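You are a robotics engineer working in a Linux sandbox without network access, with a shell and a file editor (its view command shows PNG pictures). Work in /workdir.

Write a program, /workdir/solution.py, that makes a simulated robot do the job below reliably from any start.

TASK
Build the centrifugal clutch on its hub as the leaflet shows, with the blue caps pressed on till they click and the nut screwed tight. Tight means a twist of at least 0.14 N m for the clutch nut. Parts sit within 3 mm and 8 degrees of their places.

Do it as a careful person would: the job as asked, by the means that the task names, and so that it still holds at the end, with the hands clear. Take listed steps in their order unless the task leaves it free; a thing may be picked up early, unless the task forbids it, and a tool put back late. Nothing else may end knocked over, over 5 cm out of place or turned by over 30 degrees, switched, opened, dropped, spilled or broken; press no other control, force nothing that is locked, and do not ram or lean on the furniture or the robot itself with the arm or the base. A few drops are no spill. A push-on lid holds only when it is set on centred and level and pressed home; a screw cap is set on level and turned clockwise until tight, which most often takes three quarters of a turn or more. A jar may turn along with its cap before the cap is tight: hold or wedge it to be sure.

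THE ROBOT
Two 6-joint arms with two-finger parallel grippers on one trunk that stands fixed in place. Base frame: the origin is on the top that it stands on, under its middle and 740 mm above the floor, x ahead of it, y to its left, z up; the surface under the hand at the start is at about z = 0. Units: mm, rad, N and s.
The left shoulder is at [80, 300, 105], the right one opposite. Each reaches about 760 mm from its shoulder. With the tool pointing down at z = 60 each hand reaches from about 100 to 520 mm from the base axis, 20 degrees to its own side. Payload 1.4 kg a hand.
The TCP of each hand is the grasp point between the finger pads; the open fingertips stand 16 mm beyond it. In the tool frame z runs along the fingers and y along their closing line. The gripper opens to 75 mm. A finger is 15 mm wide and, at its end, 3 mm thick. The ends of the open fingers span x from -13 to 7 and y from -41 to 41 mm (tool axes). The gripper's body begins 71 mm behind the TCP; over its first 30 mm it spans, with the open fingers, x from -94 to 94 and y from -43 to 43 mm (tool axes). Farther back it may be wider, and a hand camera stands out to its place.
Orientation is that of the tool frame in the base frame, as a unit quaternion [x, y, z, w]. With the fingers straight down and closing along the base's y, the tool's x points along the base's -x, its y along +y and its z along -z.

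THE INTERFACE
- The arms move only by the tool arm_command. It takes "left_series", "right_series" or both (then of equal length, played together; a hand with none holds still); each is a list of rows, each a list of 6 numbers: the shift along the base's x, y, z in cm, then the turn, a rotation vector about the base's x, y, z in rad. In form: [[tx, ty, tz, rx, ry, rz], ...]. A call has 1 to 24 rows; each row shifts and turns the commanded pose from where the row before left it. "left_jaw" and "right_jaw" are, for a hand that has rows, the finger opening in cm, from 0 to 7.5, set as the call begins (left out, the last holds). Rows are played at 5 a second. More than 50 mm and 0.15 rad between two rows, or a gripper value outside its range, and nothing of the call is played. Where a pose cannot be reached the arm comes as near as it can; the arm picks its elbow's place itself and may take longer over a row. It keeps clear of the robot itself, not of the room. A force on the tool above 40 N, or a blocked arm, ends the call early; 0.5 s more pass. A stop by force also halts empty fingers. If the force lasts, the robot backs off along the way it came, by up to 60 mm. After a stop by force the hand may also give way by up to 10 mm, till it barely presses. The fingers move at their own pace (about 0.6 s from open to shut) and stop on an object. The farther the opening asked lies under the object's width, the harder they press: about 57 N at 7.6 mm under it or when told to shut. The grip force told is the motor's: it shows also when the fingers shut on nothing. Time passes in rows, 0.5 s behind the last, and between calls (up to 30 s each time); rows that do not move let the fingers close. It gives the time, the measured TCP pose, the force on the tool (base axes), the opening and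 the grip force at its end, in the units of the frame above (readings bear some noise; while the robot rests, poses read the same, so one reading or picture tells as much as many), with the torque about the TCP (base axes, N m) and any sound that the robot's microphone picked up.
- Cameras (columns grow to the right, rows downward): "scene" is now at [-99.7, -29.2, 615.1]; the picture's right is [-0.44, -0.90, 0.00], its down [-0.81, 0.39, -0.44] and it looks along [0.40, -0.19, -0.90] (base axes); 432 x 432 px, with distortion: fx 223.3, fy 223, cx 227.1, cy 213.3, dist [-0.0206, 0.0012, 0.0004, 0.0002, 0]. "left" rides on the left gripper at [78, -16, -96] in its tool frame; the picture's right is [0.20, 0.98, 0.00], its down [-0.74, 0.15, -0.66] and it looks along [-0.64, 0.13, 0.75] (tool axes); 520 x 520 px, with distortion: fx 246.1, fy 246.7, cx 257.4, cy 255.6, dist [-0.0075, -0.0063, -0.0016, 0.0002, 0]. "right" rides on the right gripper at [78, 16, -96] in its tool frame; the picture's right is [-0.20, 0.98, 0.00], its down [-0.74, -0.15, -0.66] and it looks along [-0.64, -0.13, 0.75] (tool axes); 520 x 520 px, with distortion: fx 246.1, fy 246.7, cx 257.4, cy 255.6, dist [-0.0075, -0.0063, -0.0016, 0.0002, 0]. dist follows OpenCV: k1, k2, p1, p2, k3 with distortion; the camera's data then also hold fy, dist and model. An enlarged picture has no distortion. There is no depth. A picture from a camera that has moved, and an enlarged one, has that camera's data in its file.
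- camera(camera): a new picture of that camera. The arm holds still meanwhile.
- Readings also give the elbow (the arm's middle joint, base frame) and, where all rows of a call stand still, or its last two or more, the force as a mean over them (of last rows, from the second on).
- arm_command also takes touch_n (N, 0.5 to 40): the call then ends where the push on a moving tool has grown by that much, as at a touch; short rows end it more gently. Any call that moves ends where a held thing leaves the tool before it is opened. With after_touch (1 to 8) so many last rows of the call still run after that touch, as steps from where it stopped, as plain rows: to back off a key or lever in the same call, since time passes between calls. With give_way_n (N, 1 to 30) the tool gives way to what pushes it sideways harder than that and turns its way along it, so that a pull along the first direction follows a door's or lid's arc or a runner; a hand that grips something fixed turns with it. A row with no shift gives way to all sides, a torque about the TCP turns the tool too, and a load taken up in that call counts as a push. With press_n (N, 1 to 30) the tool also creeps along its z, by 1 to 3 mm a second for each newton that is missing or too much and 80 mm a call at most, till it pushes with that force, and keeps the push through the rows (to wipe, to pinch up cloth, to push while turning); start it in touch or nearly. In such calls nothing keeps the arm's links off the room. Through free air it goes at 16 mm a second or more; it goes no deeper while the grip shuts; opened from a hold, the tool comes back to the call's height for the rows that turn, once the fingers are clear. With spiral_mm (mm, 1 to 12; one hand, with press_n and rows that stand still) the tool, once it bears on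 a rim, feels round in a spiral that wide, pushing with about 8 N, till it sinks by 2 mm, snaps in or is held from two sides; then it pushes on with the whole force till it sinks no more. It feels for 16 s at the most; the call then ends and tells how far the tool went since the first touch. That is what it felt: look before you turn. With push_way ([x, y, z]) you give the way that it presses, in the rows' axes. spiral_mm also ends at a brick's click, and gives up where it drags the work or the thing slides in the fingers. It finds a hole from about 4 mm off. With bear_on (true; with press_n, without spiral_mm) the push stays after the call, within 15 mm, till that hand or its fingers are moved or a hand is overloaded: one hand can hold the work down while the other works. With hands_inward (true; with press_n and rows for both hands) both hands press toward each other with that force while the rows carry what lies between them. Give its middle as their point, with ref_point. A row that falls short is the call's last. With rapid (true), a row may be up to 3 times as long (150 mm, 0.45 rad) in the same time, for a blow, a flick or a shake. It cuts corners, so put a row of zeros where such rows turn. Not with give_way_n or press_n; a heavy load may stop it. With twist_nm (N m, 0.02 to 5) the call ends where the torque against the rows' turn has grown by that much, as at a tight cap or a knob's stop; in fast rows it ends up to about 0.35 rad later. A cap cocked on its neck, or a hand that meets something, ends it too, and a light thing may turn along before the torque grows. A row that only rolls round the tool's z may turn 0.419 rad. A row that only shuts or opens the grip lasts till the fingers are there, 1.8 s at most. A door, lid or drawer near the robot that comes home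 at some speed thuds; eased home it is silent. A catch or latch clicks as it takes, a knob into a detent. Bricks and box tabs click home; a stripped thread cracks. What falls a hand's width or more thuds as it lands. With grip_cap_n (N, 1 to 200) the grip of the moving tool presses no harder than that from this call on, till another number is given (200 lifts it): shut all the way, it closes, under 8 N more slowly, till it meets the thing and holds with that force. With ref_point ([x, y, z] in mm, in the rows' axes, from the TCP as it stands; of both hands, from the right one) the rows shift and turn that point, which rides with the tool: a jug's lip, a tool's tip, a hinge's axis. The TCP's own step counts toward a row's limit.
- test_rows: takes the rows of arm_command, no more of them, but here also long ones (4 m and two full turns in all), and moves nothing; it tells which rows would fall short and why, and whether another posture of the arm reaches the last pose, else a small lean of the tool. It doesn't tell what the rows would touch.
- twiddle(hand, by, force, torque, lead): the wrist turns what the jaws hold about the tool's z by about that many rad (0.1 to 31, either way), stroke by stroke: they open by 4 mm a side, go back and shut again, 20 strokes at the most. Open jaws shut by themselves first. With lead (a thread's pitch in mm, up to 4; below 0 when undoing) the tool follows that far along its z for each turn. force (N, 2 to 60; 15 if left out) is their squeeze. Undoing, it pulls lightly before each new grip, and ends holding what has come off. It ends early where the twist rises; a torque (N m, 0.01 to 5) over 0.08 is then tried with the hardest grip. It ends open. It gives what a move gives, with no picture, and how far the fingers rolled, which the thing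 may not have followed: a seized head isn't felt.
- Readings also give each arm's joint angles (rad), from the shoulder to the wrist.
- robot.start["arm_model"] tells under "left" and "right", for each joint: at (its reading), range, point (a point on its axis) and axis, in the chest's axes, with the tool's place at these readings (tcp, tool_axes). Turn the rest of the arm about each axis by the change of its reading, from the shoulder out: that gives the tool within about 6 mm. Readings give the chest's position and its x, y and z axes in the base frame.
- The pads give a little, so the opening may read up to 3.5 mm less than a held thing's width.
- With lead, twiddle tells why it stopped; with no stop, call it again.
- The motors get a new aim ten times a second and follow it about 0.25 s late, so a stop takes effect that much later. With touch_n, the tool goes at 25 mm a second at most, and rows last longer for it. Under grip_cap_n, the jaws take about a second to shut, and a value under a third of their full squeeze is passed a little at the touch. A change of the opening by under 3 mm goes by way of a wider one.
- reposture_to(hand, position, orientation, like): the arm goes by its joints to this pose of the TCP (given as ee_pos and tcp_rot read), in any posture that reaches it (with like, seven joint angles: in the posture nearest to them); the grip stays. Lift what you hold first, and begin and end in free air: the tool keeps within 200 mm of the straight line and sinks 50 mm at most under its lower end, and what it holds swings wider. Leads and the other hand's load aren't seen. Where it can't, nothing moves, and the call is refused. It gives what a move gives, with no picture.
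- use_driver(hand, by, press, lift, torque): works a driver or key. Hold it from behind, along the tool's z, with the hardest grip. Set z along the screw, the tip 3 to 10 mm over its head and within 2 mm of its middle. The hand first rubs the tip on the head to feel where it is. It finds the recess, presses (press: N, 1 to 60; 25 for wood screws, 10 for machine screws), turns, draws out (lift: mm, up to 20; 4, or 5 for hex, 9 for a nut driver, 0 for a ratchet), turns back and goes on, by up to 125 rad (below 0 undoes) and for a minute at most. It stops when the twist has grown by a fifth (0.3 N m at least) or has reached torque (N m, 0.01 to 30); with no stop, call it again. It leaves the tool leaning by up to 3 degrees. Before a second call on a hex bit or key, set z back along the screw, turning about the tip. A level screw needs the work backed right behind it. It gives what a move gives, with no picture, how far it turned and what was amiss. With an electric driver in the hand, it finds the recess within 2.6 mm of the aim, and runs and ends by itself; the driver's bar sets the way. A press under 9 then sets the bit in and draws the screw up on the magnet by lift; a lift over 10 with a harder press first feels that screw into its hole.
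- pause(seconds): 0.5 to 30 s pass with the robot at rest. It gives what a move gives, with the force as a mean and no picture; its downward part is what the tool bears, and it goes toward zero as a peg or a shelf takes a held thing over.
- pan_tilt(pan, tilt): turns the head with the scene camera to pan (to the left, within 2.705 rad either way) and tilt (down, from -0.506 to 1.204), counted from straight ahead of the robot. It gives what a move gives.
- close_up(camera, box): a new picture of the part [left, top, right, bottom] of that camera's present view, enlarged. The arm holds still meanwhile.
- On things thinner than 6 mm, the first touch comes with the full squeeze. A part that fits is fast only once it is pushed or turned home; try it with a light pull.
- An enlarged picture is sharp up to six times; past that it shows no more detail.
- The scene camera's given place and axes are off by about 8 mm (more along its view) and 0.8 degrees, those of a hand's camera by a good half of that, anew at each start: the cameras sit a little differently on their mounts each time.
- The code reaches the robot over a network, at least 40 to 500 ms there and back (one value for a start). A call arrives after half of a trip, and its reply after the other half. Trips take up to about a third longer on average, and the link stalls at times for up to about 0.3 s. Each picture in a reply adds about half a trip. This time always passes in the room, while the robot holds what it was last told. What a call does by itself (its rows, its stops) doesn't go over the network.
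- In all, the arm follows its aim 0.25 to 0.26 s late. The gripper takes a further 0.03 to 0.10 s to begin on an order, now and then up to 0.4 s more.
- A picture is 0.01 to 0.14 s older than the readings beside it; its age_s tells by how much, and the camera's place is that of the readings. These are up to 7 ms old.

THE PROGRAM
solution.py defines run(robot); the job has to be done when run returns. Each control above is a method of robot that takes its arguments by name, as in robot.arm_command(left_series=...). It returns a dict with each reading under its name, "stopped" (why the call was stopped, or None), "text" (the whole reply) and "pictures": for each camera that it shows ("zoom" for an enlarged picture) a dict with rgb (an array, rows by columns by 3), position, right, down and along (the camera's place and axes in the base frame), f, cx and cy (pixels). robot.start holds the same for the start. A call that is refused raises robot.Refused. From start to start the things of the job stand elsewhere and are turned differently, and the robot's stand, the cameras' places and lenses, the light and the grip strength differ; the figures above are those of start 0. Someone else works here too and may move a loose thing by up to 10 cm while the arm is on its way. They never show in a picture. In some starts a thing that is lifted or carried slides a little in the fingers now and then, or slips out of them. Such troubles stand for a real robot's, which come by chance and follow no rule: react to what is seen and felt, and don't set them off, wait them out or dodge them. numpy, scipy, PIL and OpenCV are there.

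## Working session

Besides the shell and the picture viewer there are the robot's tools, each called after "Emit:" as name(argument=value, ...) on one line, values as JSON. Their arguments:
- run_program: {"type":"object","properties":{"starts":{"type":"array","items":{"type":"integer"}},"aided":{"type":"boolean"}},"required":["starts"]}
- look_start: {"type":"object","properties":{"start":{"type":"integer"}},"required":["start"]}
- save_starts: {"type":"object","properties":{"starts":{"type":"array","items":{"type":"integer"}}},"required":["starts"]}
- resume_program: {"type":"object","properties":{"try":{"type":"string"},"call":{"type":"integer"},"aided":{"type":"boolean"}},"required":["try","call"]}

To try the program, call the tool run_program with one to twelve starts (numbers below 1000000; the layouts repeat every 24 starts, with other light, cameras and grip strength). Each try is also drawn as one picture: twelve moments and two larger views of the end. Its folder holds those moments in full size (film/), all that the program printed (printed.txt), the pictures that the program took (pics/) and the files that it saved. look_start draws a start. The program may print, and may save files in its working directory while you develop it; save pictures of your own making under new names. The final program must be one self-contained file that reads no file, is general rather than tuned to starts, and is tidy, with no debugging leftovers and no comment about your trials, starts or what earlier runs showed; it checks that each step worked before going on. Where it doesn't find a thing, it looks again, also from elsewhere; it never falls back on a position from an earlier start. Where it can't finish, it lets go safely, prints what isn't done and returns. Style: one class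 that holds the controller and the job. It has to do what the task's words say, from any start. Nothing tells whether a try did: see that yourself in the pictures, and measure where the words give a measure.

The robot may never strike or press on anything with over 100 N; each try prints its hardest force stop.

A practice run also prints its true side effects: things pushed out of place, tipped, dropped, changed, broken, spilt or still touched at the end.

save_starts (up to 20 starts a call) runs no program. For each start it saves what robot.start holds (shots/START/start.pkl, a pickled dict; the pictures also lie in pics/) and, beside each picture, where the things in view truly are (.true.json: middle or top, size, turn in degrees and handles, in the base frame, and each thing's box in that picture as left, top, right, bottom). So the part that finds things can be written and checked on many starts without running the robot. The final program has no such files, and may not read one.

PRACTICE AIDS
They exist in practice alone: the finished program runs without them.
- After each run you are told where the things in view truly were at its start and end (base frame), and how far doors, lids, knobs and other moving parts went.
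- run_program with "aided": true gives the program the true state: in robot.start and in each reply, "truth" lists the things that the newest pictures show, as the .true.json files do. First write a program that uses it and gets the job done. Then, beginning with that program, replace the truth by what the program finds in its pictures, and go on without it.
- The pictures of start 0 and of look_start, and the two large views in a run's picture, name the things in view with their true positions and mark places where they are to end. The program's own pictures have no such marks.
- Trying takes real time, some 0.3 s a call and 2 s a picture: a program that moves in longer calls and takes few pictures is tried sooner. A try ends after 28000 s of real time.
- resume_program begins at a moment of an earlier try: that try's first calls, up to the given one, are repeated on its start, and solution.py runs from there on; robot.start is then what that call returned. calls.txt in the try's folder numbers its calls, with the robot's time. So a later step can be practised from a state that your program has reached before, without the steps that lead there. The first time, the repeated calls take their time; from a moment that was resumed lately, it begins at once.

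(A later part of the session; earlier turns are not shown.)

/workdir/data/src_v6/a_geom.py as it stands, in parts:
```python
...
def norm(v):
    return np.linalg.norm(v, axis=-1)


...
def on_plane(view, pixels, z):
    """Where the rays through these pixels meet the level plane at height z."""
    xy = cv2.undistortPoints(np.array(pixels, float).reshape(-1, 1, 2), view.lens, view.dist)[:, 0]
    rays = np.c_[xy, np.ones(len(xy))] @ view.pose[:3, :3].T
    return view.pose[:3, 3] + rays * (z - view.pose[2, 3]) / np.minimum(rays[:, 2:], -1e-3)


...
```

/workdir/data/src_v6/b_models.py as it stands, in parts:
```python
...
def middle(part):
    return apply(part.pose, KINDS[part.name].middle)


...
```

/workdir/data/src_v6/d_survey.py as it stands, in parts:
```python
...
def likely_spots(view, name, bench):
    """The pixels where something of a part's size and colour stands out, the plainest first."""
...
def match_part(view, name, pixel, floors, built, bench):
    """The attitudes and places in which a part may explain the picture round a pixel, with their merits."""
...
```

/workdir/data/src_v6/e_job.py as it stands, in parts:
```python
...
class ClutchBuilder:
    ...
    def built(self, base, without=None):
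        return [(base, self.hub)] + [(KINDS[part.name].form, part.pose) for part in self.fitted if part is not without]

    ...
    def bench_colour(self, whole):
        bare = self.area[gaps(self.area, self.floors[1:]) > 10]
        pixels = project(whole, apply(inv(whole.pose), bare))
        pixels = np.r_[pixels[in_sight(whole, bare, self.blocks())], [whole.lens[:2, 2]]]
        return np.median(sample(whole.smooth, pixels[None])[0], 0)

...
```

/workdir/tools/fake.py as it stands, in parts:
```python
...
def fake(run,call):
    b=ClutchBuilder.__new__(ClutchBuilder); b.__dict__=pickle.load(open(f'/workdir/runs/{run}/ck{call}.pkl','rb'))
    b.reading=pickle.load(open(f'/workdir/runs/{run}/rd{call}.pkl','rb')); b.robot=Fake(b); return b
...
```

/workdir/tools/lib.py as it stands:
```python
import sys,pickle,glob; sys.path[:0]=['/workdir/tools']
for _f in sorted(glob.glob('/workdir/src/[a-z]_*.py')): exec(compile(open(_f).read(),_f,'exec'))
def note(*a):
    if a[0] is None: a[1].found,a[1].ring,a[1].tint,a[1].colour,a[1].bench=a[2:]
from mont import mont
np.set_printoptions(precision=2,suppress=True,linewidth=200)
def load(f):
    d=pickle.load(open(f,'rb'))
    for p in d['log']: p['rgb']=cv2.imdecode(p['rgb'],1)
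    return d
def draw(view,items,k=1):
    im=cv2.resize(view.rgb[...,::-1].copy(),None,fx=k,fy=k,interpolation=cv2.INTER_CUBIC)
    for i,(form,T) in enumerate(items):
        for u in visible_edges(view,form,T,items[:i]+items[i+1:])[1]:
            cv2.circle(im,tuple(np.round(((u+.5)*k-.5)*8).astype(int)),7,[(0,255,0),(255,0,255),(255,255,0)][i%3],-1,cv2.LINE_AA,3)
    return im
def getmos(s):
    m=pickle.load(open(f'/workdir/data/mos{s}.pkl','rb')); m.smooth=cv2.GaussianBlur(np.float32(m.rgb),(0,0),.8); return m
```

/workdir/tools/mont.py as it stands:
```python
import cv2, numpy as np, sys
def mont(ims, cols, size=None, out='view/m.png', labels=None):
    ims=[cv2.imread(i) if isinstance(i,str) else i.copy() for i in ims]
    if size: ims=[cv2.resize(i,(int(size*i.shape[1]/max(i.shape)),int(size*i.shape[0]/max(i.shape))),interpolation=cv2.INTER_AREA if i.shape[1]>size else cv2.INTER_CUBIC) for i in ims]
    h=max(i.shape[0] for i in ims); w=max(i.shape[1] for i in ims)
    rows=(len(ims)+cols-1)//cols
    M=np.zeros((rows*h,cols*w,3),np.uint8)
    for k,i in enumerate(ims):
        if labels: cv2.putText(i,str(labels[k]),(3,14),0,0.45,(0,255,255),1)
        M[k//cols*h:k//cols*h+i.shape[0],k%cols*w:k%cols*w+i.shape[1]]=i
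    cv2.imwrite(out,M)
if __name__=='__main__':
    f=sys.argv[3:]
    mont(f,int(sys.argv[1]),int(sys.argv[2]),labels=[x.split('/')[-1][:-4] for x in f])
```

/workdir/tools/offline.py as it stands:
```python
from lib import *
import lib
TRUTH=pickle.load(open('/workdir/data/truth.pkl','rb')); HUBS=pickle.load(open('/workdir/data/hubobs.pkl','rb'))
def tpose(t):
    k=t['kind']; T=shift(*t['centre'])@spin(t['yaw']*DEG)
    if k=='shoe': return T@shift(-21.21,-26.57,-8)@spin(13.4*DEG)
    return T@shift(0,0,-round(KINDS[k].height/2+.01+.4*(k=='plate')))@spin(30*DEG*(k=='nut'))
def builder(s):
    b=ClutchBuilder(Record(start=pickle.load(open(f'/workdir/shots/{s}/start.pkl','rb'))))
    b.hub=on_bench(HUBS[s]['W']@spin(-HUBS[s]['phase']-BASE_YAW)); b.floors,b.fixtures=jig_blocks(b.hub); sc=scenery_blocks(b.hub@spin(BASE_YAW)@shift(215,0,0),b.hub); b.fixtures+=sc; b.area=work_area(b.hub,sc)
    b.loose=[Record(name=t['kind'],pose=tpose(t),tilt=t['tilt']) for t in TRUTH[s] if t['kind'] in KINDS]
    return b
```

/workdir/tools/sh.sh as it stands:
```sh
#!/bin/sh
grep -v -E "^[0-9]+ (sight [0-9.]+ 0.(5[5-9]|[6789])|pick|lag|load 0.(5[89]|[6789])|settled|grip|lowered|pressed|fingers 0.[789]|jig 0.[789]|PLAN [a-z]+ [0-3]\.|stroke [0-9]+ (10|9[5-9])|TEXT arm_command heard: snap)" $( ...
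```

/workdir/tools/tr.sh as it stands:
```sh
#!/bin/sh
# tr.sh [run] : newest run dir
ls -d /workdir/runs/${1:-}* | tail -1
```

```bash
cd /workdir; for s in 121 134 136 143 122 127; do echo "== $s"; tools/sh.sh 048_start$s | cut -c1-330; done
```

```text
== 121
35 SURVEY 17 
66:bush[-0.3 -0.7 1.6] 93:bush[-0.6 -0.6 1.1] 128:bush[-0.7 0.0 1.3] 163:damper[0.2 -0.3 0.7] 
196 sight 2.5 0.54 1.00 [0.2 0.3 0.8 -0.2 -0.0 -0.0]
196:damper[0.3 0.3 0.8] 225:damper[-0.2 -0.3 0.7] 248:shoe[-0.5 0.4 0.1] 271:shoe[0.1 1.6 -0.2] 302:shoe[0.8 -0.1 -0.1] 332:plate[0.1 -0.2 0.6] 
336 ends 0.95 0.68
360:cap[0.0 -0.0 2.2] 
370 ends 0.91 0.68
395:cap[-0.3 0.1 1.9] 
404 ends 0.95 0.66
429:cap[0.3 -0.1 1.8] 463:bearing[-0.2 -0.3 0.6] 493:drum[0.2 -0.4 -0.8] 
524 sight 0.6 0.14 0.35 [4.4 0.2 0.0 -0.1 -0.3 -0.0]
524:washer[-0.2 0.8 2.2] 
546 pulled 101.97 [-2.7 1.1 -6.8]
551:nut[0.4 -0.1 9.6] 
615 stroke 7 94.95 18.20 0.08 0.08 [-2.4 1.6 -2.5]
621 TEXT arm_command stopped in row 9 (left hand): the torque grew by the amount asked; the commanded pose is now the measured one
622 stroke 7 94.17 18.20 0.08 0.39 [0.8 -0.9 0.9]
626 UNDONE []
629 END t=1085 01:39:23 {'close_up': 216, 'arm_command': 695, 'pan_tilt': 1, 'camera': 6}
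== 134
30 SURVEY 15 damper 0.48T
54:bush[-0.6 0.3 1.9] 75:bush[-1.0 -0.0 1.7] 102:bush[-0.6 -0.0 1.2] 125:damper[-0.4 -0.1 1.2] 153:damper[-0.2 -0.2 0.3] 
154 TEXT test_rows every row is in reach
161 SURVEY 9 
180 SURVEY 9 
186 SURVEY 9 
187 TEXT test_rows every row is in reach
194 SURVEY 9 
201 SURVEY 9 
207 SURVEY 9 
208 TEXT test_rows every row is in reach
215 SURVEY 9 
216 TEXT test_rows every row is in reach
224 close damper 0.45 90 ->
224 SURVEY 9 
231 SURVEY 9 
237 SURVEY 9 
244 SURVEY 9 
250 SURVEY 9 
257 SURVEY 9 
264 SURVEY 9 
271 close damper 0.46 90 -> 0.41 90 0.48 0.64 0.88 0.21
271 SURVEY 10 damper 0.46Th
277 SURVEY 10 damper 0.46Th
284 close damper 0.44 90 ->
284 SURVEY 10 damper 0.46Th
291 close damper 0.47 90 ->
292 close damper 0.44 90 ->
292 SURVEY 10 damper 0.46Th
299 close damper 0.43 90 ->
300 close damper 0.41 90 ->
300 SURVEY 10 damper 0.46Th
307 SURVEY 10 damper 0.46Th
315 SURVEY 10 damper 0.46Th
322 SURVEY 10 damper 0.46Th
322 TROUBLE no damper is to be seen
343 SURVEY 10 damper 0.46Th
349 SURVEY 10 damper 0.46Th
357 close damper 0.80 0 -> 0.69 0 0.69 1.00 1.00 0.00
357 SURVEY 10 damper 0.80h ~damper 0.46Th
385 sight 2.5 0.50 1.00 [0.2 -1.2 1.3 -2.1 -0.1 0.0]
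385:damper[-0.8 0.6 1.3] 407:shoe[0.4 0.4 -0.1] 447:shoe[-1.0 0.0 -0.3] 
447 PLAN shoe 7.61 6.76
448 TEXT test_rows every row is in reach
453 TEXT test_rows every row is in reach
459 TEXT test_rows every row is in reach
462 SETDOWN 0.57 -0.21 [-0.0 -0.0 -1.0] [-0.7 -0.3 2.7]
466 TEXT test_rows every row is in reach
495:shoe[0.6 -0.3 -0.1] 537:plate[-0.1 -0.4 0.7] 
540 ends 0.86 0.67
559:cap[-0.3 0.5 2.4] 
585 SURVEY 4 
591 SURVEY 4 
599 close cap 0.81 0 -> 0.91 0 0.91 1.00 1.00 0.00
600 close cap 0.69 0 -> 0.89 0 0.89 0.86 1.00 0.00
600 SURVEY 6 cap 0.91h cap 0.89h
603 ends 0.88 0.66
627:cap[-0.3 0.1 1.6] 
635 TEXT test_rows every row is in reach
638 ends 0.90 0.64
640 TEXT test_rows every row is in reach
645 TROUBLE the fingers do not get round the cap
648 TEXT test_rows every row is in reach
667 SURVEY 5 cap 0.89h
668 TEXT test_rows every row is in reach
671 ends 0.93 0.63
673 TEXT test_rows every row is in reach
681 TEXT test_rows every row is in reach
697:cap[-0.1 -0.1 1.7] 
698 TEXT test_rows every row is in reach
729:bearing[0.4 0.6 0.3] 
739 load 0.55 0.95 [-0.0 0.1 0.0 0.2 -0.0 -0.5]
742 load 0.56 0.95 [0.1 0.0 -0.1 -0.1 -0.1 -0.1]
753:drum[-1.0 -0.0 -1.0] 
781 sight 0.6 0.15 0.38 [-0.0 0.0 -0.1 0.2 0.3 -0.0]
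781:washer[0.2 -0.1 2.5] 
799 TEXT arm_command stopped in row 23 (left hand): the torque grew by the amount asked; the commanded pose is now the measured one
810 pulled 101.74 [-3.0 1.6 -7.7]
815:nut[0.5 0.4 9.7] 
816 TEXT test_rows every row is in reach
886 TEXT arm_command stopped in row 8 (left hand): the torque grew by the amount asked; the commanded pose is now the measured one
887 stroke 8 94.27 18.20 0.07 0.43 [1.9 -0.1 1.3]
891 UNDONE []
894 END t=1739 01:50:14 {'close_up': 389, 'arm_command': 810, 'pan_tilt': 1, 'camera': 60, 'test_rows': 19}
== 136
27 SURVEY 17 
57:bush[-0.6 0.3 0.6] 87:bush[-0.9 -0.2 1.5] 
89 TEXT test_rows every row is in reach
93 TEXT test_rows every row is in reach
102 TEXT test_rows every row is in reach
121:bush[0.3 -0.4 1.3] 149:damper[-0.0 0.2 0.9] 
150 TEXT test_rows every row is in reach
154 TEXT test_rows every row is in reach
161 TEXT test_rows every row is in reach
179:damper[0.0 -0.0 1.1] 222:damper[-0.1 -0.1 0.6] 250:shoe[0.1 0.1 -0.2] 
251 TEXT test_rows every row is in reach
255 TEXT test_rows every row is in reach
262 TEXT test_rows every row is in reach
278:shoe[0.5 -0.8 0.4] 
278 PLAN shoe 5.16 5.16
280 sight 5.1 0.19 0.98 [1.6 4.2 17.0 -1.1 0.2 0.2]
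280 TROUBLE the shoe is not where it was seen
298 SURVEY 9 
298 PLAN shoe 5.30 5.25
311 SETDOWN 0.45 0.24 [0.3 0.0 -1.0] [-0.7 -2.4 1.5]
357:shoe[-1.0 0.0 -0.2] 386:plate[0.2 -0.3 0.6] 
389 ends 0.90 0.68
416:cap[-0.0 -0.2 2.1] 
426 ends 0.94 0.67
451:cap[-0.2 -0.1 1.8] 
459 PLAN cap 4.48 2.84
463 ends 0.90 0.66
475 SETDOWN 0.80 -0.62 [0.1 0.0 -1.0] [1.2 -0.8 3.2]
482 ends 0.92 0.67
506:cap[0.1 0.2 1.6] 
516 PLAN bearing 4.01 4.01
541:bearing[0.4 0.0 0.4] 
552 load 0.57 0.94 [0.4 0.4 0.4 0.4 0.3 -0.1]
575:drum[-0.5 0.1 -0.8] 
601 sight 0.6 0.19 0.35 [1.4 3.6 -0.5 -0.2 -0.7 -0.0]
601:washer[0.3 -0.1 2.2] 
623 pulled 101.47 [-1.5 -1.1 -4.7]
628:nut[0.3 0.1 9.2] 
692 stroke 7 94.95 18.20 0.06 0.06 [6.4 4.6 2.9]
698 TEXT arm_command stopped in row 9 (right hand): the torque grew by the amount asked; the commanded pose is now the measured one
699 stroke 7 94.20 18.20 0.06 0.36 [0.2 -3.3 -0.4]
704 TEXT arm_command stopped in row 2 (right hand): the torque grew by the amount asked; the commanded pose is now the measured one
705 stroke 3 93.35 18.20 0.06 0.49 [2.3 -1.3 0.7]
709 UNDONE []
712 END t=1137 01:40:39 {'close_up': 196, 'arm_command': 714, 'pan_tilt': 1, 'camera': 6, 'test_rows': 2}
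== 143
28 SURVEY 16 damper 0.79T bearing 0.73T ~bearing 0.53
53:bush[-0.2 -0.5 1.1] 85:bush[0.0 0.4 1.1] 109:bush[-0.3 0.2 0.7] 135:damper[-0.1 -0.1 1.0] 
149 load 0.53 0.52 [1.0 -0.3 1.5 0.7 10.8 -0.0]
152 load 0.55 0.52 [0.2 -0.1 0.2 -0.1 0.2 0.0]
168:damper[-0.2 0.2 0.4] 
177 close damper 0.74 90 -> 0.68 90 0.72 1.00 1.00 0.23
177 SURVEY 11 damper 0.74Th bearing 0.73T ~bearing 0.53
177 PLAN damper inf 4.56
188 SETDOWN 160.02 10.80 [0.6 -0.0 -0.8] [0.8 0.1 13.6]
198 close damper 0.72 90 -> 0.65 90 0.69 0.89 1.00 0.23
198 SURVEY 11 bearing 0.73T damper 0.72Th ~bearing 0.53
198 PLAN damper inf 4.59
208 SETDOWN 20.19 1.37 [-0.6 -0.0 -0.8] [0.7 1.8 5.2]
219 close damper 0.87 0 -> 0.84 0 0.84 1.00 1.00 0.00
219 SURVEY 11 damper 0.87h bearing 0.73T ~bearing 0.53
249:damper[-0.0 -0.1 1.2] 276:shoe[0.4 0.3 -0.3] 307:shoe[-0.7 0.4 -0.6] 
307 PLAN shoe inf 8.11
309 TEXT test_rows every row is in reach
314 TEXT test_rows every row is in reach
320 TEXT test_rows every row is in reach
323 SETDOWN 0.98 -0.71 [0.4 0.0 -0.9] [0.1 -3.3 3.2]
327 TEXT test_rows every row is in reach
356:shoe[1.3 -0.3 -0.1] 
373 SURVEY 7 bearing 0.73T ~bearing 0.51
379 SURVEY 7 bearing 0.73T ~bearing 0.51
380 TEXT test_rows every row is in reach
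388 close plate 0.46 0 -> 0.81 0 0.83 1.00 0.93 0.16
388 SURVEY 8 plate 0.81h bearing 0.73T ~bearing 0.51
389 TEXT test_rows every row is in reach
393 TEXT test_rows every row is in reach
402 TEXT test_rows every row is in reach
403 TEXT arm_command stopped in row 7 (right hand): the held thing left the tool; the commanded pose is now the measured one
403 TROUBLE the right arm was stopped: stopped in row 7 (right hand): the held thing left the tool; the commanded pose is now the measured one
423 SURVEY 7 bearing 0.73T ~bearing 0.52
430 SURVEY 7 bearing 0.73T ~bearing 0.52
438 close plate 0.53 0 -> 0.80 0 0.83 1.00 0.96 0.20
438 SURVEY 8 plate 0.80h bearing 0.73T ~bearing 0.52
439 TEXT test_rows every row is in reach
441 sight 5.2 0.11 0.99 [2.9 12.2 -14.0 1.6 1.0 -45.1]
441 TROUBLE the plate is not where it was seen
444 TEXT test_rows every row is in reach
461 SURVEY 7 bearing 0.73T ~bearing 0.53
468 SURVEY 7 bearing 0.73T ~bearing 0.53
476 close plate 0.73 0 -> 0.67 0 0.79 1.00 1.00 0.41
476 SURVEY 8 bearing 0.73T plate 0.73h ~bearing 0.53
477 TEXT test_rows every row is in reach
481 TEXT test_rows every row is in reach
489 TEXT test_rows every row is in reach
491 load 0.20 0.76 [0.1 -0.2 0.4 -0.7 0.8 1.2]
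491 TROUBLE the plate does not sit right in the fingers
493 SETDOWN 2.15 2.82 [-0.2 0.0 -1.0] [0.5 2.1 4.6]
513 SURVEY 8 bearing 0.73T ~bearing 0.53
520 close plate 0.72 0 -> 0.76 0 0.87 1.00 0.95 0.37
520 SURVEY 8 plate 0.76h bearing 0.73T ~bearing 0.53
547:plate[-0.1 -0.7 0.6] 
550 ends 0.89 0.68
569:cap[-0.1 -0.2 2.0] 
580 ends 0.90 0.68
604:cap[0.1 0.3 1.9] 
613 ends 0.94 0.70
640:cap[-0.2 -0.4 1.8] 
656 close bearing 0.76 90 -> 0.45 90 0.48 0.93 0.84 0.00
656 SURVEY 4 bearing 0.76Th ~bearing 0.53
656 PLAN bearing inf 5.32
666 TEXT arm_command stopped in row 8 (left hand): the held thing left the tool; the commanded pose is now the measured one
666 TROUBLE the left arm was stopped: stopped in row 8 (left hand): the held thing left the tool; the commanded pose is now the measured one
686 SURVEY 4 bearing 0.69T
694 close bearing 0.59 90 ->
694 SURVEY 4 bearing 0.43
702 SURVEY 4 bearing 0.43
709 SURVEY 4 bearing 0.43
710 TEXT test_rows every row is in reach
716 SURVEY 4 bearing 0.43
723 SURVEY 4 bearing 0.43
730 close bearing 0.48 90 -> 0.47 90 0.49 0.67 0.92 0.00
731 close bearing 0.45 90 ->
731 SURVEY 4 bearing 0.48Th
738 SURVEY 4 bearing 0.43
746 SURVEY 4 bearing 0.43
747 TEXT test_rows every row is in reach
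754 close bearing 0.62 90 -> 0.72 90 0.78 0.64 1.00 0.00
754 SURVEY 4 bearing 0.72Th
754 PLAN bearing inf 5.30
755 TEXT test_rows left hand would fall short: row 5 (row 5: joint 4 at its end (1 is at the shoulder); short by 23.0 mm and 0.087 rad; another posture of the arm reaches the last pose)
756 TEXT test_rows left hand would fall short: row 5, 11, 12 (row 5: joint 4 at its end (1 is at the shoulder); short by 35.0 mm and 0.14 rad; another posture of the arm reaches the last pose)
757 TEXT test_rows left hand would fall short: row 4, 8, 9, 10, 11, 14, 15 (row 4: joint 4 at its end (1 is at the shoulder); short by 7.0 mm and 0.052 rad; another posture of the arm reaches the last pose)
758 TEXT test_rows left hand would fall short: row 4, 8, 9, 10, 11, 12, 13, 15, 16 (row 4: joint 4 at its end (1 is at the shoulder); short by 6.0 mm and 0.052 rad; another posture of the arm reaches the last pose)
759 TEXT test_rows left hand would fall short: row 4, 9, 10, 11, 12, 13, 14, 15 (row 4: joint 4 at its end (1 is at the shoulder); short by 7.0 mm and 0.052 rad; another posture of the arm reaches the last pose)
760 TEXT test_rows left hand would fall short: row 4, 10, 11, 12, 13, 14 (row 4: joint 4 at its end (1 is at the shoulder); short by 22.0 mm and 0.07 rad; another posture of the arm reaches the last pose)
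761 TEXT test_rows left hand would fall short: row 4, 8, 9, 10, 11, 12, 13, 15, 16 (row 4: joint 4 at its end (1 is at the shoulder); short by 6.0 mm and 0.052 rad; another posture of the arm reaches the last pose)
762 TEXT test_rows left hand would fall short: row 4, 9, 10, 11, 12, 13, 14, 15 (row 4: joint 4 at its end (1 is at the shoulder); short by 7.0 mm and 0.052 rad; another posture of the arm reaches the last pose)
763 TEXT test_rows left hand would fall short: row 4, 8, 9, 10, 11, 14, 15 (row 4: joint 4 at its end (1 is at the shoulder); short by 7.0 mm and 0.052 rad; another posture of the arm reaches the last pose)
764 TEXT test_rows left hand would fall short: row 4, 10, 11, 12, 13, 14 (row 4: joint 4 at its end (1 is at the shoulder); short by 22.0 mm and 0.07 rad; another posture of the arm reaches the last pose)
765 TEXT test_rows left hand would fall short: row 5, 11, 12 (row 5: joint 4 at its end (1 is at the shoulder); short by 35.0 mm and 0.14 rad; another posture of the arm reaches the last pose)
766 TEXT arm_command left hand out of reach, approached as far as the arm can: row 8 (row 8: joint 4 at its end (1 is at the shoulder); short by 13.0 mm and 0.035 rad)
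767 TEXT test_rows every row is in reach
779 SETDOWN 174.73 0.90 [-0.7 0.0 -0.7] [0.6 0.7 2.8]
789 close bearing 0.94 0 -> 0.91 0 0.91 1.00 1.00 0.00
789 SURVEY 4 bearing 0.94h
818:bearing[0.4 -0.5 0.4] 844:drum[-0.4 -0.2 -0.9] 
868 sight 0.6 0.14 0.36 [2.4 -2.6 1.3 -0.2 0.0 -0.0]
868:washer[0.2 0.2 2.2] 
868 PLAN nut inf 2.42
879 SETDOWN 0.24 -0.33 [0.0 -0.0 -1.0] [-0.5 -1.9 4.2]
905 pulled 101.12 [-2.1 -2.1 -5.1]
910:nut[-0.1 -0.2 8.7] 
980 TEXT arm_command stopped in row 9 (right hand): the torque grew by the amount asked; the commanded pose is now the measured one
981 stroke 7 94.35 18.20 0.09 0.39 [1.7 -0.2 0.1]
985 UNDONE []
988 END t=1727 01:50:34 {'close_up': 363, 'arm_command': 851, 'pan_tilt': 1, 'camera': 42, 'test_rows': 17}
== 122
40 SURVEY 16 
69:bush[-0.2 0.5 0.8] 94:bush[-0.2 0.9 1.4] 
119 SURVEY 14 
127 SURVEY 14 
128 TEXT test_rows every row is in reach
135 SURVEY 14 
136 TEXT test_rows every row is in reach
143 SURVEY 14 
151 close bush 0.81 90 -> 0.68 90 0.68 1.00 1.00 0.00
151 SURVEY 15 bush 0.81Th
151 PLAN bush inf 2.66
152 TEXT test_rows every row is in reach
164 SETDOWN 168.16 2.05 [-0.6 0.0 -0.8] [-0.3 1.8 3.2]
175 close bush 0.71 0 -> 0.93 0 0.93 1.00 1.00 0.00
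175 SURVEY 15 bush 0.93h
199:bush[-0.8 -0.7 1.7] 225:damper[-0.4 -0.6 1.3] 253:damper[1.1 0.4 -1.1] 276:damper[0.4 0.2 0.2] 302:shoe[-0.5 0.1 0.1] 327:shoe[0.0 0.7 -0.1] 
327 PLAN shoe 4.61 4.61
354:shoe[0.5 -0.6 -0.2] 378:plate[-0.4 0.2 0.6] 
381 ends 0.85 0.67
407:cap[-0.2 -0.3 2.2] 
418 ends 0.94 0.67
444:cap[0.1 0.1 1.9] 
463 ends 0.91 0.65
469 TROUBLE the fingers do not get round the cap
497 SURVEY 5 
500 ends 0.74 0.52
524:cap[0.2 -0.4 2.4] 554:bearing[0.3 0.2 0.7] 581:drum[-0.3 0.0 -1.0] 
608 sight 0.6 0.27 0.09 [-2.1 3.8 -0.5 0.4 -0.2 0.0]
608:washer[-0.3 0.3 1.9] 
630 TEXT arm_command stopped in row 9 (right hand): the torque grew by the amount asked; the commanded pose is now the measured one
646 pulled 102.04 [-2.6 -0.8 -8.2]
651:nut[0.3 0.3 9.4] 
721 TEXT arm_command stopped in row 11 (right hand): the torque grew by the amount asked; the commanded pose is now the measured one
722 stroke 8 94.35 18.30 0.07 0.36 [0.0 -0.9 -0.1]
727 TEXT arm_command stopped in row 2 (right hand): the torque grew by the amount asked; the commanded pose is now the measured one
728 stroke 6 93.47 18.30 0.07 0.42 [-0.6 -0.5 1.0]
732 UNDONE []
735 END t=1310 01:42:44 {'close_up': 266, 'arm_command': 744, 'pan_tilt': 1, 'camera': 28, 'test_rows': 5}
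== 127
35 SURVEY 17 nut 0.58 bush 0.48T bush 0.47T
63:bush[0.2 0.1 1.3] 
71 close bush 0.74 90 -> 0.66 90 0.72 1.00 1.00 0.30
71 SURVEY 16 bush 0.74Th nut 0.58 bush 0.47T
71 PLAN bush inf 5.01
82 SETDOWN 153.85 5.83 [0.6 -0.0 -0.8] [0.9 0.7 7.9]
93 close bush 0.69 0 -> 0.92 0 0.92 1.00 1.00 0.00
93 SURVEY 16 bush 0.92h nut 0.58 bush 0.47T
120:bush[-1.0 0.0 1.6] 
142 SURVEY 15 nut 0.59 bush 0.47T
149 close bush 0.43 90 ->
150 close bush 0.42 90 ->
150 SURVEY 15 nut 0.59 bush 0.47T
151 TEXT test_rows every row is in reach
159 close bush 0.44 90 ->
159 SURVEY 15 nut 0.59 bush 0.47T
160 TEXT test_rows every row is in reach
165 SURVEY 15 nut 0.59 bush 0.47T
172 close bush 0.75 90 -> 0.79 90 0.79 1.01 1.00 0.00
172 SURVEY 15 bush 0.79Th nut 0.59
172 PLAN bush inf 2.79
185 SETDOWN 166.80 2.50 [0.6 0.0 -0.8] [3.4 0.6 4.3]
196 close bush 0.72 0 -> 0.95 0 0.95 1.00 1.00 0.00
196 SURVEY 15 bush 0.95h nut 0.59
226:bush[-1.1 -0.1 1.7] 257:damper[0.3 0.1 0.6] 286:damper[-0.5 -0.2 1.1] 
299 load 0.55 0.54 [-0.1 0.0 -0.0 -0.0 0.5 0.0]
313:damper[0.1 0.2 0.8] 345:shoe[0.2 0.8 -0.2] 368:shoe[-1.1 -0.5 0.0] 393:shoe[0.9 -0.7 -0.2] 416:plate[-0.1 0.7 0.6] 
419 ends 0.93 0.69
441:cap[0.2 0.3 2.0] 
452 ends 0.86 0.69
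473:cap[-0.4 -0.1 1.9] 
485 ends 0.92 0.67
510:cap[0.4 -0.2 2.0] 
519 PLAN bearing 5.23 5.23
542 TROUBLE the left arm cannot hold the bearing level over its seat
544 SETDOWN 0.61 0.55 [-0.3 0.0 -1.0] [-0.3 -0.1 5.1]
551 sight 2.5 0.32 0.77 [-4.3 4.5 1.9 -0.0 0.2 -0.0]
573 SURVEY 4 nut 0.57
602:bearing[0.1 -0.5 0.5] 630:drum[-0.5 -0.8 -1.4] 
630 PLAN washer 4.00 4.00
656 sight 0.6 0.18 0.35 [2.9 -2.5 -0.5 -0.0 0.1 -0.0]
656:washer[0.5 -0.7 2.3] 
665 close nut 0.69 0 -> 0.75 0 0.95 1.00 1.00 0.48
665 SURVEY 1 nut 0.75h
665 PLAN nut 9.32 5.57
666 TEXT test_rows every row is in reach
670 TEXT test_rows every row is in reach
672 TEXT arm_command left hand out of reach, approached as far as the arm can: row 2 (row 2: the arm would meet the robot's body; short by 4.0 mm and 0.0 rad)
679 TEXT test_rows every row is in reach
681 SETDOWN 0.39 1.30 [0.4 0.0 -0.9] [-0.1 0.8 3.3]
711 pulled 101.47 [-2.3 -2.1 -3.5]
716:nut[0.2 0.0 9.6] 
786 TEXT arm_command stopped in row 9 (right hand): the torque grew by the amount asked; the commanded pose is now the measured one
787 stroke 7 94.24 18.00 0.05 0.38 [1.1 -1.1 0.5]
791 UNDONE []
794 END t=1394 01:45:00 {'close_up': 255, 'arm_command': 751, 'pan_tilt': 1, 'camera': 23, 'test_rows': 1}
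```

```bash
cd /workdir && for s in 132 139 141 142; do echo "== $s"; tools/sh.sh 048_start$s | grep -v -E "every row is in|ends 0|:cap" | cut -c1-230; done; echo == 148; tools/sh.sh 048_start148 | grep -v -E "every row is in|ends 0" | awk '$2=="SURVEY"{k=$0; sub(/^[0-9]+ /,"",k); if(k==last) next; last=k} {print}' | cut -c1-200 | head -120
```

```text
== 132
28 SURVEY 17 bush 0.61T
54:bush[-0.3 0.4 1.4] 79:bush[-0.8 0.7 1.5] 
87 close bush 0.74 90 -> 0.77 90 0.77 0.92 1.00 0.00
87 SURVEY 15 bush 0.77Th
87 PLAN bush inf 4.90
97 SETDOWN 159.89 4.46 [0.6 -0.0 -0.8] [-2.9 2.1 16.0]
108 close bush 0.67 0 -> 0.93 0 0.93 1.00 1.00 0.00
108 SURVEY 15 bush 0.93h
129:bush[-0.3 0.9 1.3] 154:damper[0.2 0.3 0.7] 
180 sight 2.5 0.52 1.00 [0.2 0.3 0.7 0.1 -0.3 0.0]
180:damper[0.3 0.2 0.7] 204:damper[-0.3 -0.1 0.9] 232:shoe[-0.4 0.1 0.0] 
245 TROUBLE the shoe is not between the fingers
264 SURVEY 10 
264 PLAN shoe 4.53 4.31
266 PLAN shoe 4.30 4.30
295:shoe[0.3 0.4 -0.2] 
295 PLAN shoe 4.89 4.73
306 SETDOWN 0.16 -0.10 [-0.1 0.0 -1.0] [0.1 1.7 2.0]
337:shoe[-0.3 1.2 -0.1] 362:plate[0.4 0.2 0.5] 
437 PLAN cap inf 6.45
450 SETDOWN 108.46 -0.06 [0.5 -0.0 -0.8] [0.7 0.4 3.8]
463 close cap 0.79 90 -> 0.67 90 0.67 1.00 1.00 0.00
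463 SURVEY 5 cap 0.79Th
463 PLAN cap inf 3.62
475 SETDOWN 14.40 2.12 [0.6 -0.0 -0.8] [0.6 -0.5 3.1]
487 close cap 0.76 0 -> 0.93 0 0.93 1.00 1.00 0.00
487 SURVEY 5 cap 0.93h
603 sight 0.6 0.12 0.35 [3.8 -0.8 0.9 -0.5 -0.5 0.0]
603:washer[-0.6 0.7 2.1] 
623 pulled 102.13 [-2.2 3.1 -7.1]
628:nut[0.2 -0.0 9.9] 
698 TEXT arm_command stopped in row 8 (left hand): the torque grew by the amount asked; the commanded pose is now the measured one
699 stroke 8 94.43 18.40 0.08 0.39 [1.0 -1.7 0.9]
703 UNDONE []
706 END t=1377 01:43:49 {'close_up': 274, 'arm_command': 791, 'pan_tilt': 1, 'camera': 17, 'test_rows': 1}
== 139
28 SURVEY 17 damper 0.75T washer 0.66 ~washer 0.51
59:bush[0.0 0.7 1.2] 80:bush[-0.3 0.2 1.2] 104:bush[-0.6 0.6 1.4] 130:damper[-0.1 0.2 0.7] 
159:damper[-0.5 -0.1 1.1] 
167 close damper 0.79 90 -> 0.43 90 0.44 0.85 0.87 0.00
168 close damper 0.41 90 ->
168 SURVEY 12 damper 0.79Th washer 0.66 ~washer 0.51
168 PLAN damper inf 6.34
171 sight 5.3 0.48 0.75 [2.9 -16.3 -0.2 -2.5 0.3 0.1]
173 sight 2.0 0.52 0.86 [-2.8 1.5 0.6 -3.0 0.3 -0.2]
177 TROUBLE the fingers do not get round the damper
197 SURVEY 12 damper 0.79Th washer 0.65
197 PLAN damper inf inf
197 TROUBLE no hand gets at a damper
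213 SURVEY 12 damper 0.76T
221 close damper 0.73 90 ->
222 close damper 0.51 90 -> 0.47 90 0.57 0.57 0.94 0.00
222 SURVEY 12 damper 0.51Th
230 close damper 0.60 90 -> 0.57 90 0.57 0.84 1.00 0.08
231 close damper 0.40 90 ->
231 SURVEY 12 damper 0.60Th
231 PLAN damper inf 4.03
243 SETDOWN 160.59 5.03 [0.6 -0.0 -0.8] [-2.5 3.6 14.6]
254 close damper 0.65 90 -> 0.55 90 0.64 0.97 1.00 0.38
254 SURVEY 12 damper 0.65Th
254 PLAN damper inf 3.81
268 SETDOWN 19.49 1.92 [0.6 0.0 -0.8] [-0.4 -1.0 2.9]
280 close damper 0.87 0 -> 0.84 0 0.88 1.00 1.00 0.20
280 SURVEY 12 damper 0.87h
302:damper[-0.1 -0.4 0.5] 329:shoe[-0.8 0.5 -0.0] 353:shoe[-0.2 0.7 -0.4] 375:shoe[0.9 -0.8 0.2] 399:plate[-0.3 0.3 0.6] 
516:bearing[0.5 -0.7 1.2] 544:drum[-0.7 0.4 -0.8] 
572 sight 0.6 0.18 0.37 [0.2 0.0 -0.4 -0.3 -0.4 0.0]
572:washer[-0.0 0.7 2.0] 
596 pulled 101.66 [-2.5 -2.6 -4.3]
601:nut[0.0 -0.2 9.3] 
671 TEXT arm_command stopped in row 9 (right hand): the torque grew by the amount asked; the commanded pose is now the measured one
672 stroke 7 94.37 18.00 0.06 0.38 [-0.5 -2.1 -0.1]
676 UNDONE []
679 END t=1120 01:39:32 {'close_up': 230, 'arm_command': 647, 'pan_tilt': 1, 'camera': 22, 'test_rows': 0}
== 141
34 SURVEY 16 
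60:bush[-0.5 0.1 1.5] 86:bush[-0.6 -0.7 1.3] 
88 sight 5.2 0.02 1.00 [9.5 -0.3 7.6 -0.0 -0.0 0.0]
88 TROUBLE the bush is not where it was seen
111 SURVEY 14 
135:bush[-0.9 0.1 1.6] 173:damper[-0.3 -0.2 1.2] 197:damper[-0.5 -0.4 1.1] 221:damper[-0.2 0.1 0.7] 247:shoe[0.1 1.1 -0.3] 
278:shoe[-1.4 0.2 -0.5] 
310:shoe[1.2 -0.7 -0.1] 
331 SURVEY 7 
337 SURVEY 7 
346 close plate 0.41 0 -> 0.41 0 0.80 1.00 1.00 0.82
346 SURVEY 8 plate 0.41h
354 SURVEY 8 plate 0.41h
360 SURVEY 8 plate 0.41h
367 SURVEY 8 plate 0.41h
372 SURVEY 8 plate 0.41h
378 SURVEY 8 plate 0.41h
386 SURVEY 8 plate 0.41h
397 close plate 0.87 0 -> 0.88 0 0.88 0.91 1.00 0.00
397 SURVEY 8 plate 0.88h
424:plate[-0.3 0.4 0.6] 
527 PLAN bearing 7.07 5.30
539 SETDOWN 0.22 0.35 [-0.0 -0.0 -1.0] [0.5 -1.9 3.7]
569:bearing[-0.1 0.4 0.9] 599:drum[-0.9 -0.2 -0.8] 
624 sight 0.6 0.17 0.36 [2.9 1.2 0.4 -0.1 -0.3 0.0]
624:washer[-0.3 -0.5 2.3] 
624 PLAN nut inf 2.32
638 SETDOWN 0.44 0.38 [-0.1 -0.0 -1.0] [-0.1 -0.1 3.4]
664 pulled 101.68 [-0.5 0.4 -3.1]
669:nut[0.2 0.3 9.5] 
733 stroke 8 94.94 18.20 0.07 0.07 [3.7 -0.2 1.4]
739 TEXT arm_command stopped in row 8 (right hand): the torque grew by the amount asked; the commanded pose is now the measured one
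740 stroke 8 94.21 17.90 0.07 0.35 [2.3 -0.1 0.7]
745 TEXT arm_command stopped in row 3 (right hand): the torque grew by the amount asked; the commanded pose is now the measured one
746 stroke 3 93.59 18.20 0.07 0.49 [1.8 -0.8 1.2]
750 UNDONE []
753 END t=1376 01:43:50 {'close_up': 292, 'arm_command': 797, 'pan_tilt': 1, 'camera': 28, 'test_rows': 9}
== 142
35 SURVEY 17 plate 0.53
61:bush[-0.7 0.0 1.5] 84:bush[-0.8 -0.2 1.4] 
84 PLAN bush 5.92 5.46
97 SETDOWN 0.14 2.01 [0.4 0.0 -0.9] [0.5 1.0 2.2]
125:bush[-0.6 0.4 1.1] 149:damper[-0.5 -0.5 1.2] 180:damper[0.4 0.1 1.0] 209:damper[-0.4 -0.0 0.9] 233:shoe[-0.0 0.8 -0.1] 
233 PLAN shoe 4.11 4.11
259:shoe[-0.9 -0.1 -0.6] 
259 PLAN shoe inf 9.71
275 TROUBLE the shoe is not between the fingers
300 SURVEY 9 plate 0.53
300 PLAN shoe inf 15.72
314 SETDOWN 0.58 1.22 [0.4 0.0 -0.9] [1.4 0.1 0.9]
346:shoe[0.2 0.1 -0.1] 
355 close plate 0.77 0 -> 0.84 0 0.84 1.00 1.00 0.00
355 SURVEY 8 plate 0.84h
378:plate[-0.2 -0.3 0.7] 
444 PLAN cap 4.00 4.00
520 load 0.55 0.94 [-0.3 0.2 0.2 0.3 0.9 0.5]
523 load 0.57 0.95 [-0.1 -0.1 -0.0 -0.0 0.0 -0.9]
534:drum[-0.7 0.1 -1.8] 
556 TROUBLE the right arm cannot hold the washer level over its seat
559 SETDOWN 0.31 5.95 [-0.0 0.0 -1.0] [0.3 2.2 6.8]
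565 sight 2.5 0.47 0.58 [-0.1 -0.7 -2.7 1.0 1.6 -0.0]
587 SURVEY 2 
608 sight 0.6 0.18 0.35 [1.4 3.5 0.1 0.1 -0.3 0.0]
608:washer[0.3 0.2 2.3] 
631 pulled 101.91 [-2.3 -0.7 -6.4]
636:nut[0.1 0.0 9.4] 
700 stroke 7 94.99 18.20 0.06 0.06 [0.6 0.9 0.5]
706 TEXT arm_command stopped in row 9 (right hand): the torque grew by the amount asked; the commanded pose is now the measured one
707 stroke 7 94.31 18.20 0.06 0.39 [1.2 -0.9 0.3]
711 UNDONE []
714 END t=1145 01:40:23 {'close_up': 221, 'arm_command': 661, 'pan_tilt': 1, 'camera': 12, 'test_rows': 11}
== 148
29 SURVEY 16 bush 0.65 ~bush 0.60T
54:bush[-0.0 0.3 1.1] 83:bush[0.1 0.3 1.0] 117:bush[-0.2 -0.1 1.2] 144:damper[-0.2 -0.2 0.6] 169:damper[-0.2 -0.5 0.1] 191:damper[0.1 0.1 0.7] 215:shoe[0.3 0.7 -0.5] 243:shoe[-0.5 -1.1 -0.3] 
243 PLAN shoe 11.59 9.43
245 PLAN shoe 13.12 10.94
259 SETDOWN 0.15 4.28 [0.0 0.0 -1.0] [0.0 0.7 5.1]
291:shoe[1.0 -0.4 -0.1] 
310 SURVEY 7 
461 TROUBLE no plate is to be seen
621 TROUBLE no plate is to be seen
791 TROUBLE no plate is to be seen
954 TROUBLE no plate is to be seen
1097 close plate 0.77 0 -> 0.76 0 0.82 1.00 0.89 0.26
1097 SURVEY 8 plate 0.77h
1125:plate[-0.4 -0.2 0.7] 
1154:cap[0.0 0.4 2.3] 
1189:cap[-0.0 0.1 2.2] 
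1221:cap[-0.6 0.1 2.3] 
1227 PLAN bearing 10.42 5.69
1240 SETDOWN 1.48 3.29 [-0.5 -0.0 -0.8] [0.2 -1.0 4.2]
1265:bearing[0.4 0.4 1.1] 
1296:drum[-0.2 0.6 -0.5] 
1325 sight 0.6 0.25 0.38 [0.1 -0.1 -0.0 0.0 0.2 -0.0]
1325:washer[0.4 0.1 2.3] 
1325 PLAN nut inf inf
1330 SURVEY 0 
1348 SURVEY 1 
1348 PLAN nut inf inf
1354 close nut 0.60 0 -> 0.50 0 0.51 1.00 0.89 0.00
1354 SURVEY 1 nut 0.60h
1358 SURVEY 0 
1395 close nut 0.40 90 ->
1401 ABORT
1401 END t=2725 02:06:52 {'close_up': 728, 'arm_command': 952, 'pan_tilt': 4, 'camera': 314, 'test_rows': 52}
```

```bash
cd /workdir && ls runs/048_start148 | head -30; cat tools/v.sh; cat tools/det.py; grep -E "SURVEY|close" runs/048_start148/trace.txt | sed -n 1,12p | cut -c1-150; tools/v.sh 048_start148 2 760 29 310
```

```text
calls.txt
ck1125.pkl
ck1160.pkl
ck117.pkl
ck1196.pkl
ck12.pkl
ck1227.pkl
ck1265.pkl
ck1296.pkl
ck1325.pkl
ck144.pkl
ck169.pkl
ck191.pkl
ck215.pkl
ck243.pkl
ck291.pkl
ck54.pkl
ck83.pkl
cl1097.pkl
cl1354.pkl
cl1395.pkl
film
film.png
log.pkl
pics
printed.txt
rd1125.pkl
rd1160.pkl
rd117.pkl
rd1196.pkl
#!/bin/bash
# v.sh run cols size calls...
d=$(/workdir/tools/tr.sh $1); c=$2; s=$3; shift 3; f=""
for n in "$@"; do f="$f $d/t$(printf %04d $n).jpg"; done
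cd /workdir; python3 tools/mont.py $c $s $f
from offline import *
import time,multiprocessing,os
cv2.setNumThreads(1)
def level(s):
    if isinstance(s,str) and '/sv' in s:
        m=pickle.load(open(s,'rb')); m.rgb=cv2.imdecode(m.rgb,1); m.smooth=cv2.GaussianBlur(np.float32(m.rgb),(0,0),.8); m.masked=cv2.dilate(cv2.erode(np.uint8(m.rgb.max(-1)<3),np.ones((21,21))),np.ones((29,29)))
        return m,pickle.load(open(glob.glob(os.path.dirname(s)+'/ck*.pkl')[0],'rb'))['hub'],1
    if isinstance(s,str):
        m=pickle.load(open(s,'rb'))[0]; m.rgb=cv2.imdecode(m.rgb,1); m.masked=cv2.imdecode(m.masked,0); m.smooth=cv2.GaussianBlur(np.float32(m.rgb),(0,0),.8); r=m.jig
    else:
        m=getmos(s); m.masked=cv2.dilate(cv2.erode(np.uint8(m.rgb.sum(-1)==0),np.ones((21,21))),np.ones((29,29))); r=fit(m,JIG,inv(m.pose)@HUBS[s]['W']@spin(-HUBS[s]['phase']-BASE_YAW),[3,3,3,.01,.01,.01],8)
    W=m.pose@r.pose; hub=shift(*W[:2,3],0)@spin(heading(W[:,0])); m.pose=hub@inv(r.pose); return m,hub,r.score
def one(s):
    t0=time.time(); m,hub,sc=level(s); floors,fix=jig_blocks(hub); area=work_area(hub,scenery_blocks(find_leaflet(m,hub)))
    px=project(m,apply(inv(m.pose),area[gaps(area,floors[1:])>10])); bench=np.median(sample(m.smooth,px[None,in_picture(m,px)])[0],0)
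    parts=find_parts(m,{n:len(s.seats) for n,s in STEPS.items()},area,floors,[(JIG,hub)],bench); old=not isinstance(s,str)
    if isinstance(s,str): s=int(s.split('start')[1].split('/')[0])
    tr=[t for t in TRUTH[s%24] if t['kind'] in KINDS]; C=np.array([middle(Record(name=t['kind'],pose=tpose(t))) for t in tr])
    d=[min((middle(p)-c for c,t in zip(C,tr) if t['kind']==p.name),key=norm) for p in parts if p.merit>.6]; off=np.median(d,0)
    pickle.dump((hub,off,parts,find_leaflet(m,hub)),open('data/found%d.pkl'%s,'wb'))
    used=set(); o=[]
    for t,c in zip(tr,C):
        k=[i for i,p in enumerate(parts) if p.name==t['kind'] and norm((middle(p)-c-off)[:2])<10]
        if not k: o.append('-%s'%t['kind']); continue
        used.add(k[0]); p=parts[k[0]]; tilt=angle_between(p.pose[:3,2],Z)/DEG
        if p.merit<.6 or abs(tilt-t['tilt'])>15: o.append('%s %.2f(%.2f %.2f %.1f) t%d/%d'%(p.name,p.merit,p.found.score,p.ring,p.tint,tilt,t['tilt']))
    f=['%s %.2f t%d'%(p.name,p.merit,angle_between(p.pose[:3,2],Z)/DEG) for i,p in enumerate(parts) if i not in used and p.merit>.55]
    print(s,'%.0fs'%(time.time()-t0),', '.join(o),*(['FALSE:']+f[:1] if f else []),flush=True)
def firsts(): return [min(glob.glob(d+'/sv*.pkl'),key=lambda f:int(f.split('/sv')[1][:-4])) for d in sorted(glob.glob('runs/*')) if glob.glob(d+'/sv[0-9][0-9].pkl')]
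if __name__=='__main__':
    multiprocessing.Pool(2).map(one,[int(a) if a.isdigit() else a for a in sys.argv[1:]] or glob.glob('runs/031*/mos.pkl')+firsts(),1)
29 SURVEY 16 bush 0.65 ~bush 0.60T
310 SURVEY 7 
316 SURVEY 7 
322 SURVEY 7 
329 SURVEY 7 
337 SURVEY 7 
343 SURVEY 7 
349 SURVEY 7 
356 SURVEY 7 
364 SURVEY 7 
373 SURVEY 7 
381 SURVEY 7 
```

View /workdir/view/m.png

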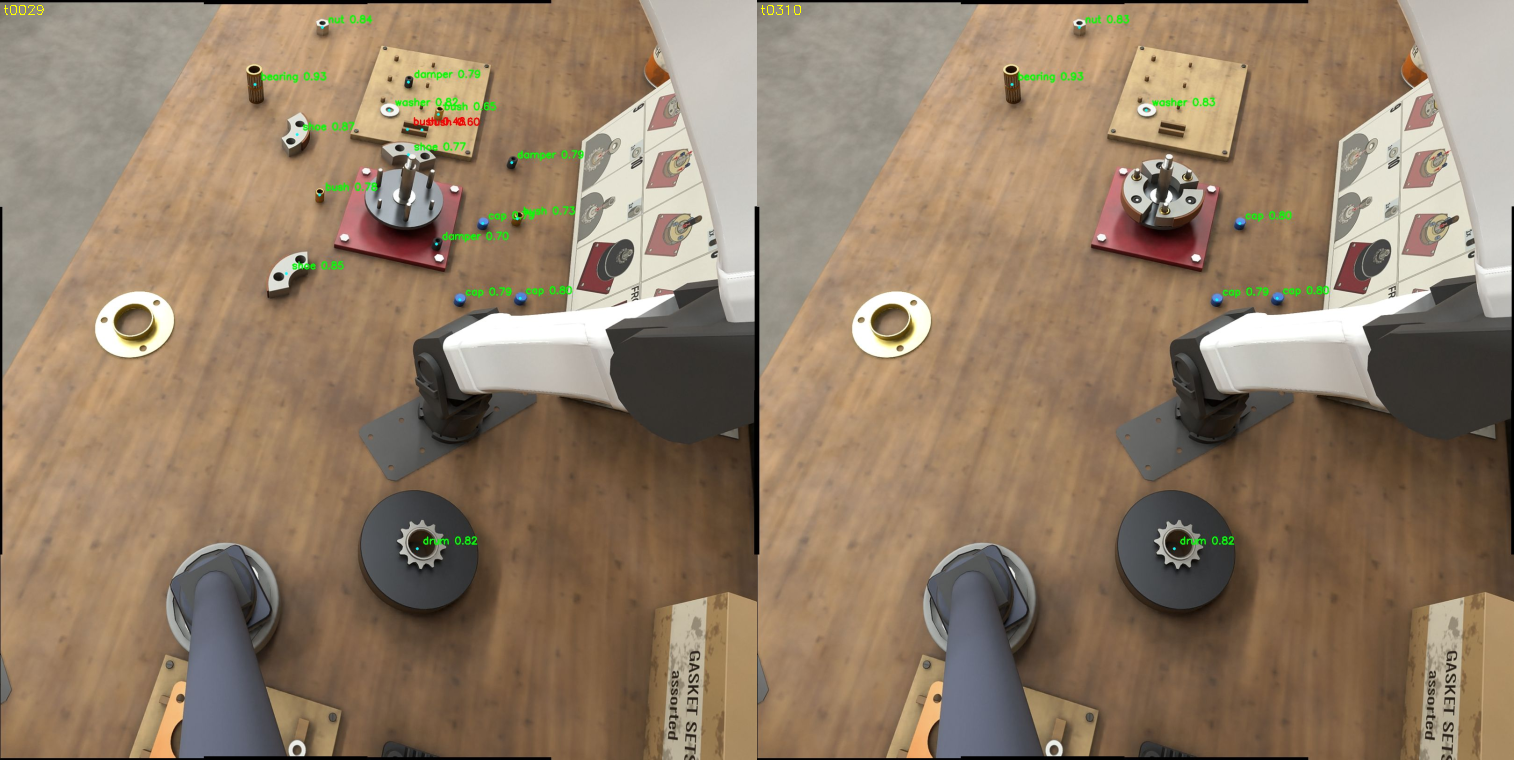

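```bash
cd /workdir && cat > /tmp/b.py <<'E'
import sys,time,glob; sys.path.insert(0,'/workdir/tools')
from fake import *
import lib
def loadsv(f):
    m=pickle.load(open(f,'rb')); m.rgb=cv2.imdecode(m.rgb,1); m.smooth=cv2.GaussianBlur(np.float32(m.rgb),(0,0),.8); m.masked=cv2.dilate(cv2.erode(np.uint8(m.rgb.max(-1)<3),np.ones((21,21))),np.ones((29,29))); return m
def nt(*a):
    if a[0] is None and a[1].name=='plate':
        mix = np.array([[1 / 3, 1, -0.5], [1 / 3, 0, 1], [1 / 3, -1, -0.5]])
        print('   ',middle(a[1]).round(),'score %.2f shown %.2f outl %.2f tint %.2f'%(a[2].score,a[2].shown,a[3],a[4]),a[5],a[6],np.log((a[5]+3)/(a[6]+3))@mix)
lib.note=nt
for run,ck,sv,xy in (('048_start148',12,29,(341,-41)),('048_start124',None,None,(341,-41))):
    if ck is None:
        ck=min(int(f.split('/ck')[1][:-4]) for f in glob.glob(f'runs/{run}/ck*')); sv=min(int(f.split('/sv')[1][:-4]) for f in glob.glob(f'runs/{run}/sv*'))
    b=fake(run,ck); m=loadsv(f'runs/{run}/sv{sv}.pkl'); print(b.hub[:3,3],norm(b.area-[*xy,0]).min())
    bench=b.bench_colour(m)
    for k,px in enumerate(islice(likely_spots(m,'plate',bench),60)):
        p=on_plane(m,px,0)[0]
        if norm(p-[*xy,0])<70:
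            print(k,px,p,norm(b.area-p).min()); list(match_part(m,'plate',px,b.floors,b.built(JIG),bench))
E
python3 /tmp/b.py
```

```text
[ 321.03 -413.34    0.  ] 10.5777965530185
2 [285.07 706.48] [328.85 -38.15   0.  ] 1.1080534244054445
    [337. -43.   5.] score 0.87 shown 1.00 outl 1.00 tint 2.25 [209.04 200.84 178.17] [162.15 131.16 100.36] [ 0.41 -0.31  0.01]
    [337. -43.   5.] score 0.78 shown 1.00 outl 1.00 tint 2.24 [209.07 200.86 178.2 ] [162.15 131.16 100.36] [ 0.41 -0.31  0.01]
[ 331.4  -408.54    0.  ] 9.947333355348782
0 [274.   624.71] [343.05 -40.96  -0.  ] 9.297498532363722
    [355. -38.   5.] score 0.86 shown 1.00 outl 1.00 tint 1.89 [207.82 200.   175.04] [165.22 135.09 109.53] [ 0.36 -0.23  0.04]
    [355. -39.   5.] score 0.78 shown 1.00 outl 1.00 tint 1.89 [207.83 200.01 175.06] [165.22 135.09 109.53] [ 0.36 -0.23  0.04]
```

```bash
cd /workdir && tools/v.sh 048_start148 3 500 1330 1354 1358
```

```text
(no output)
```

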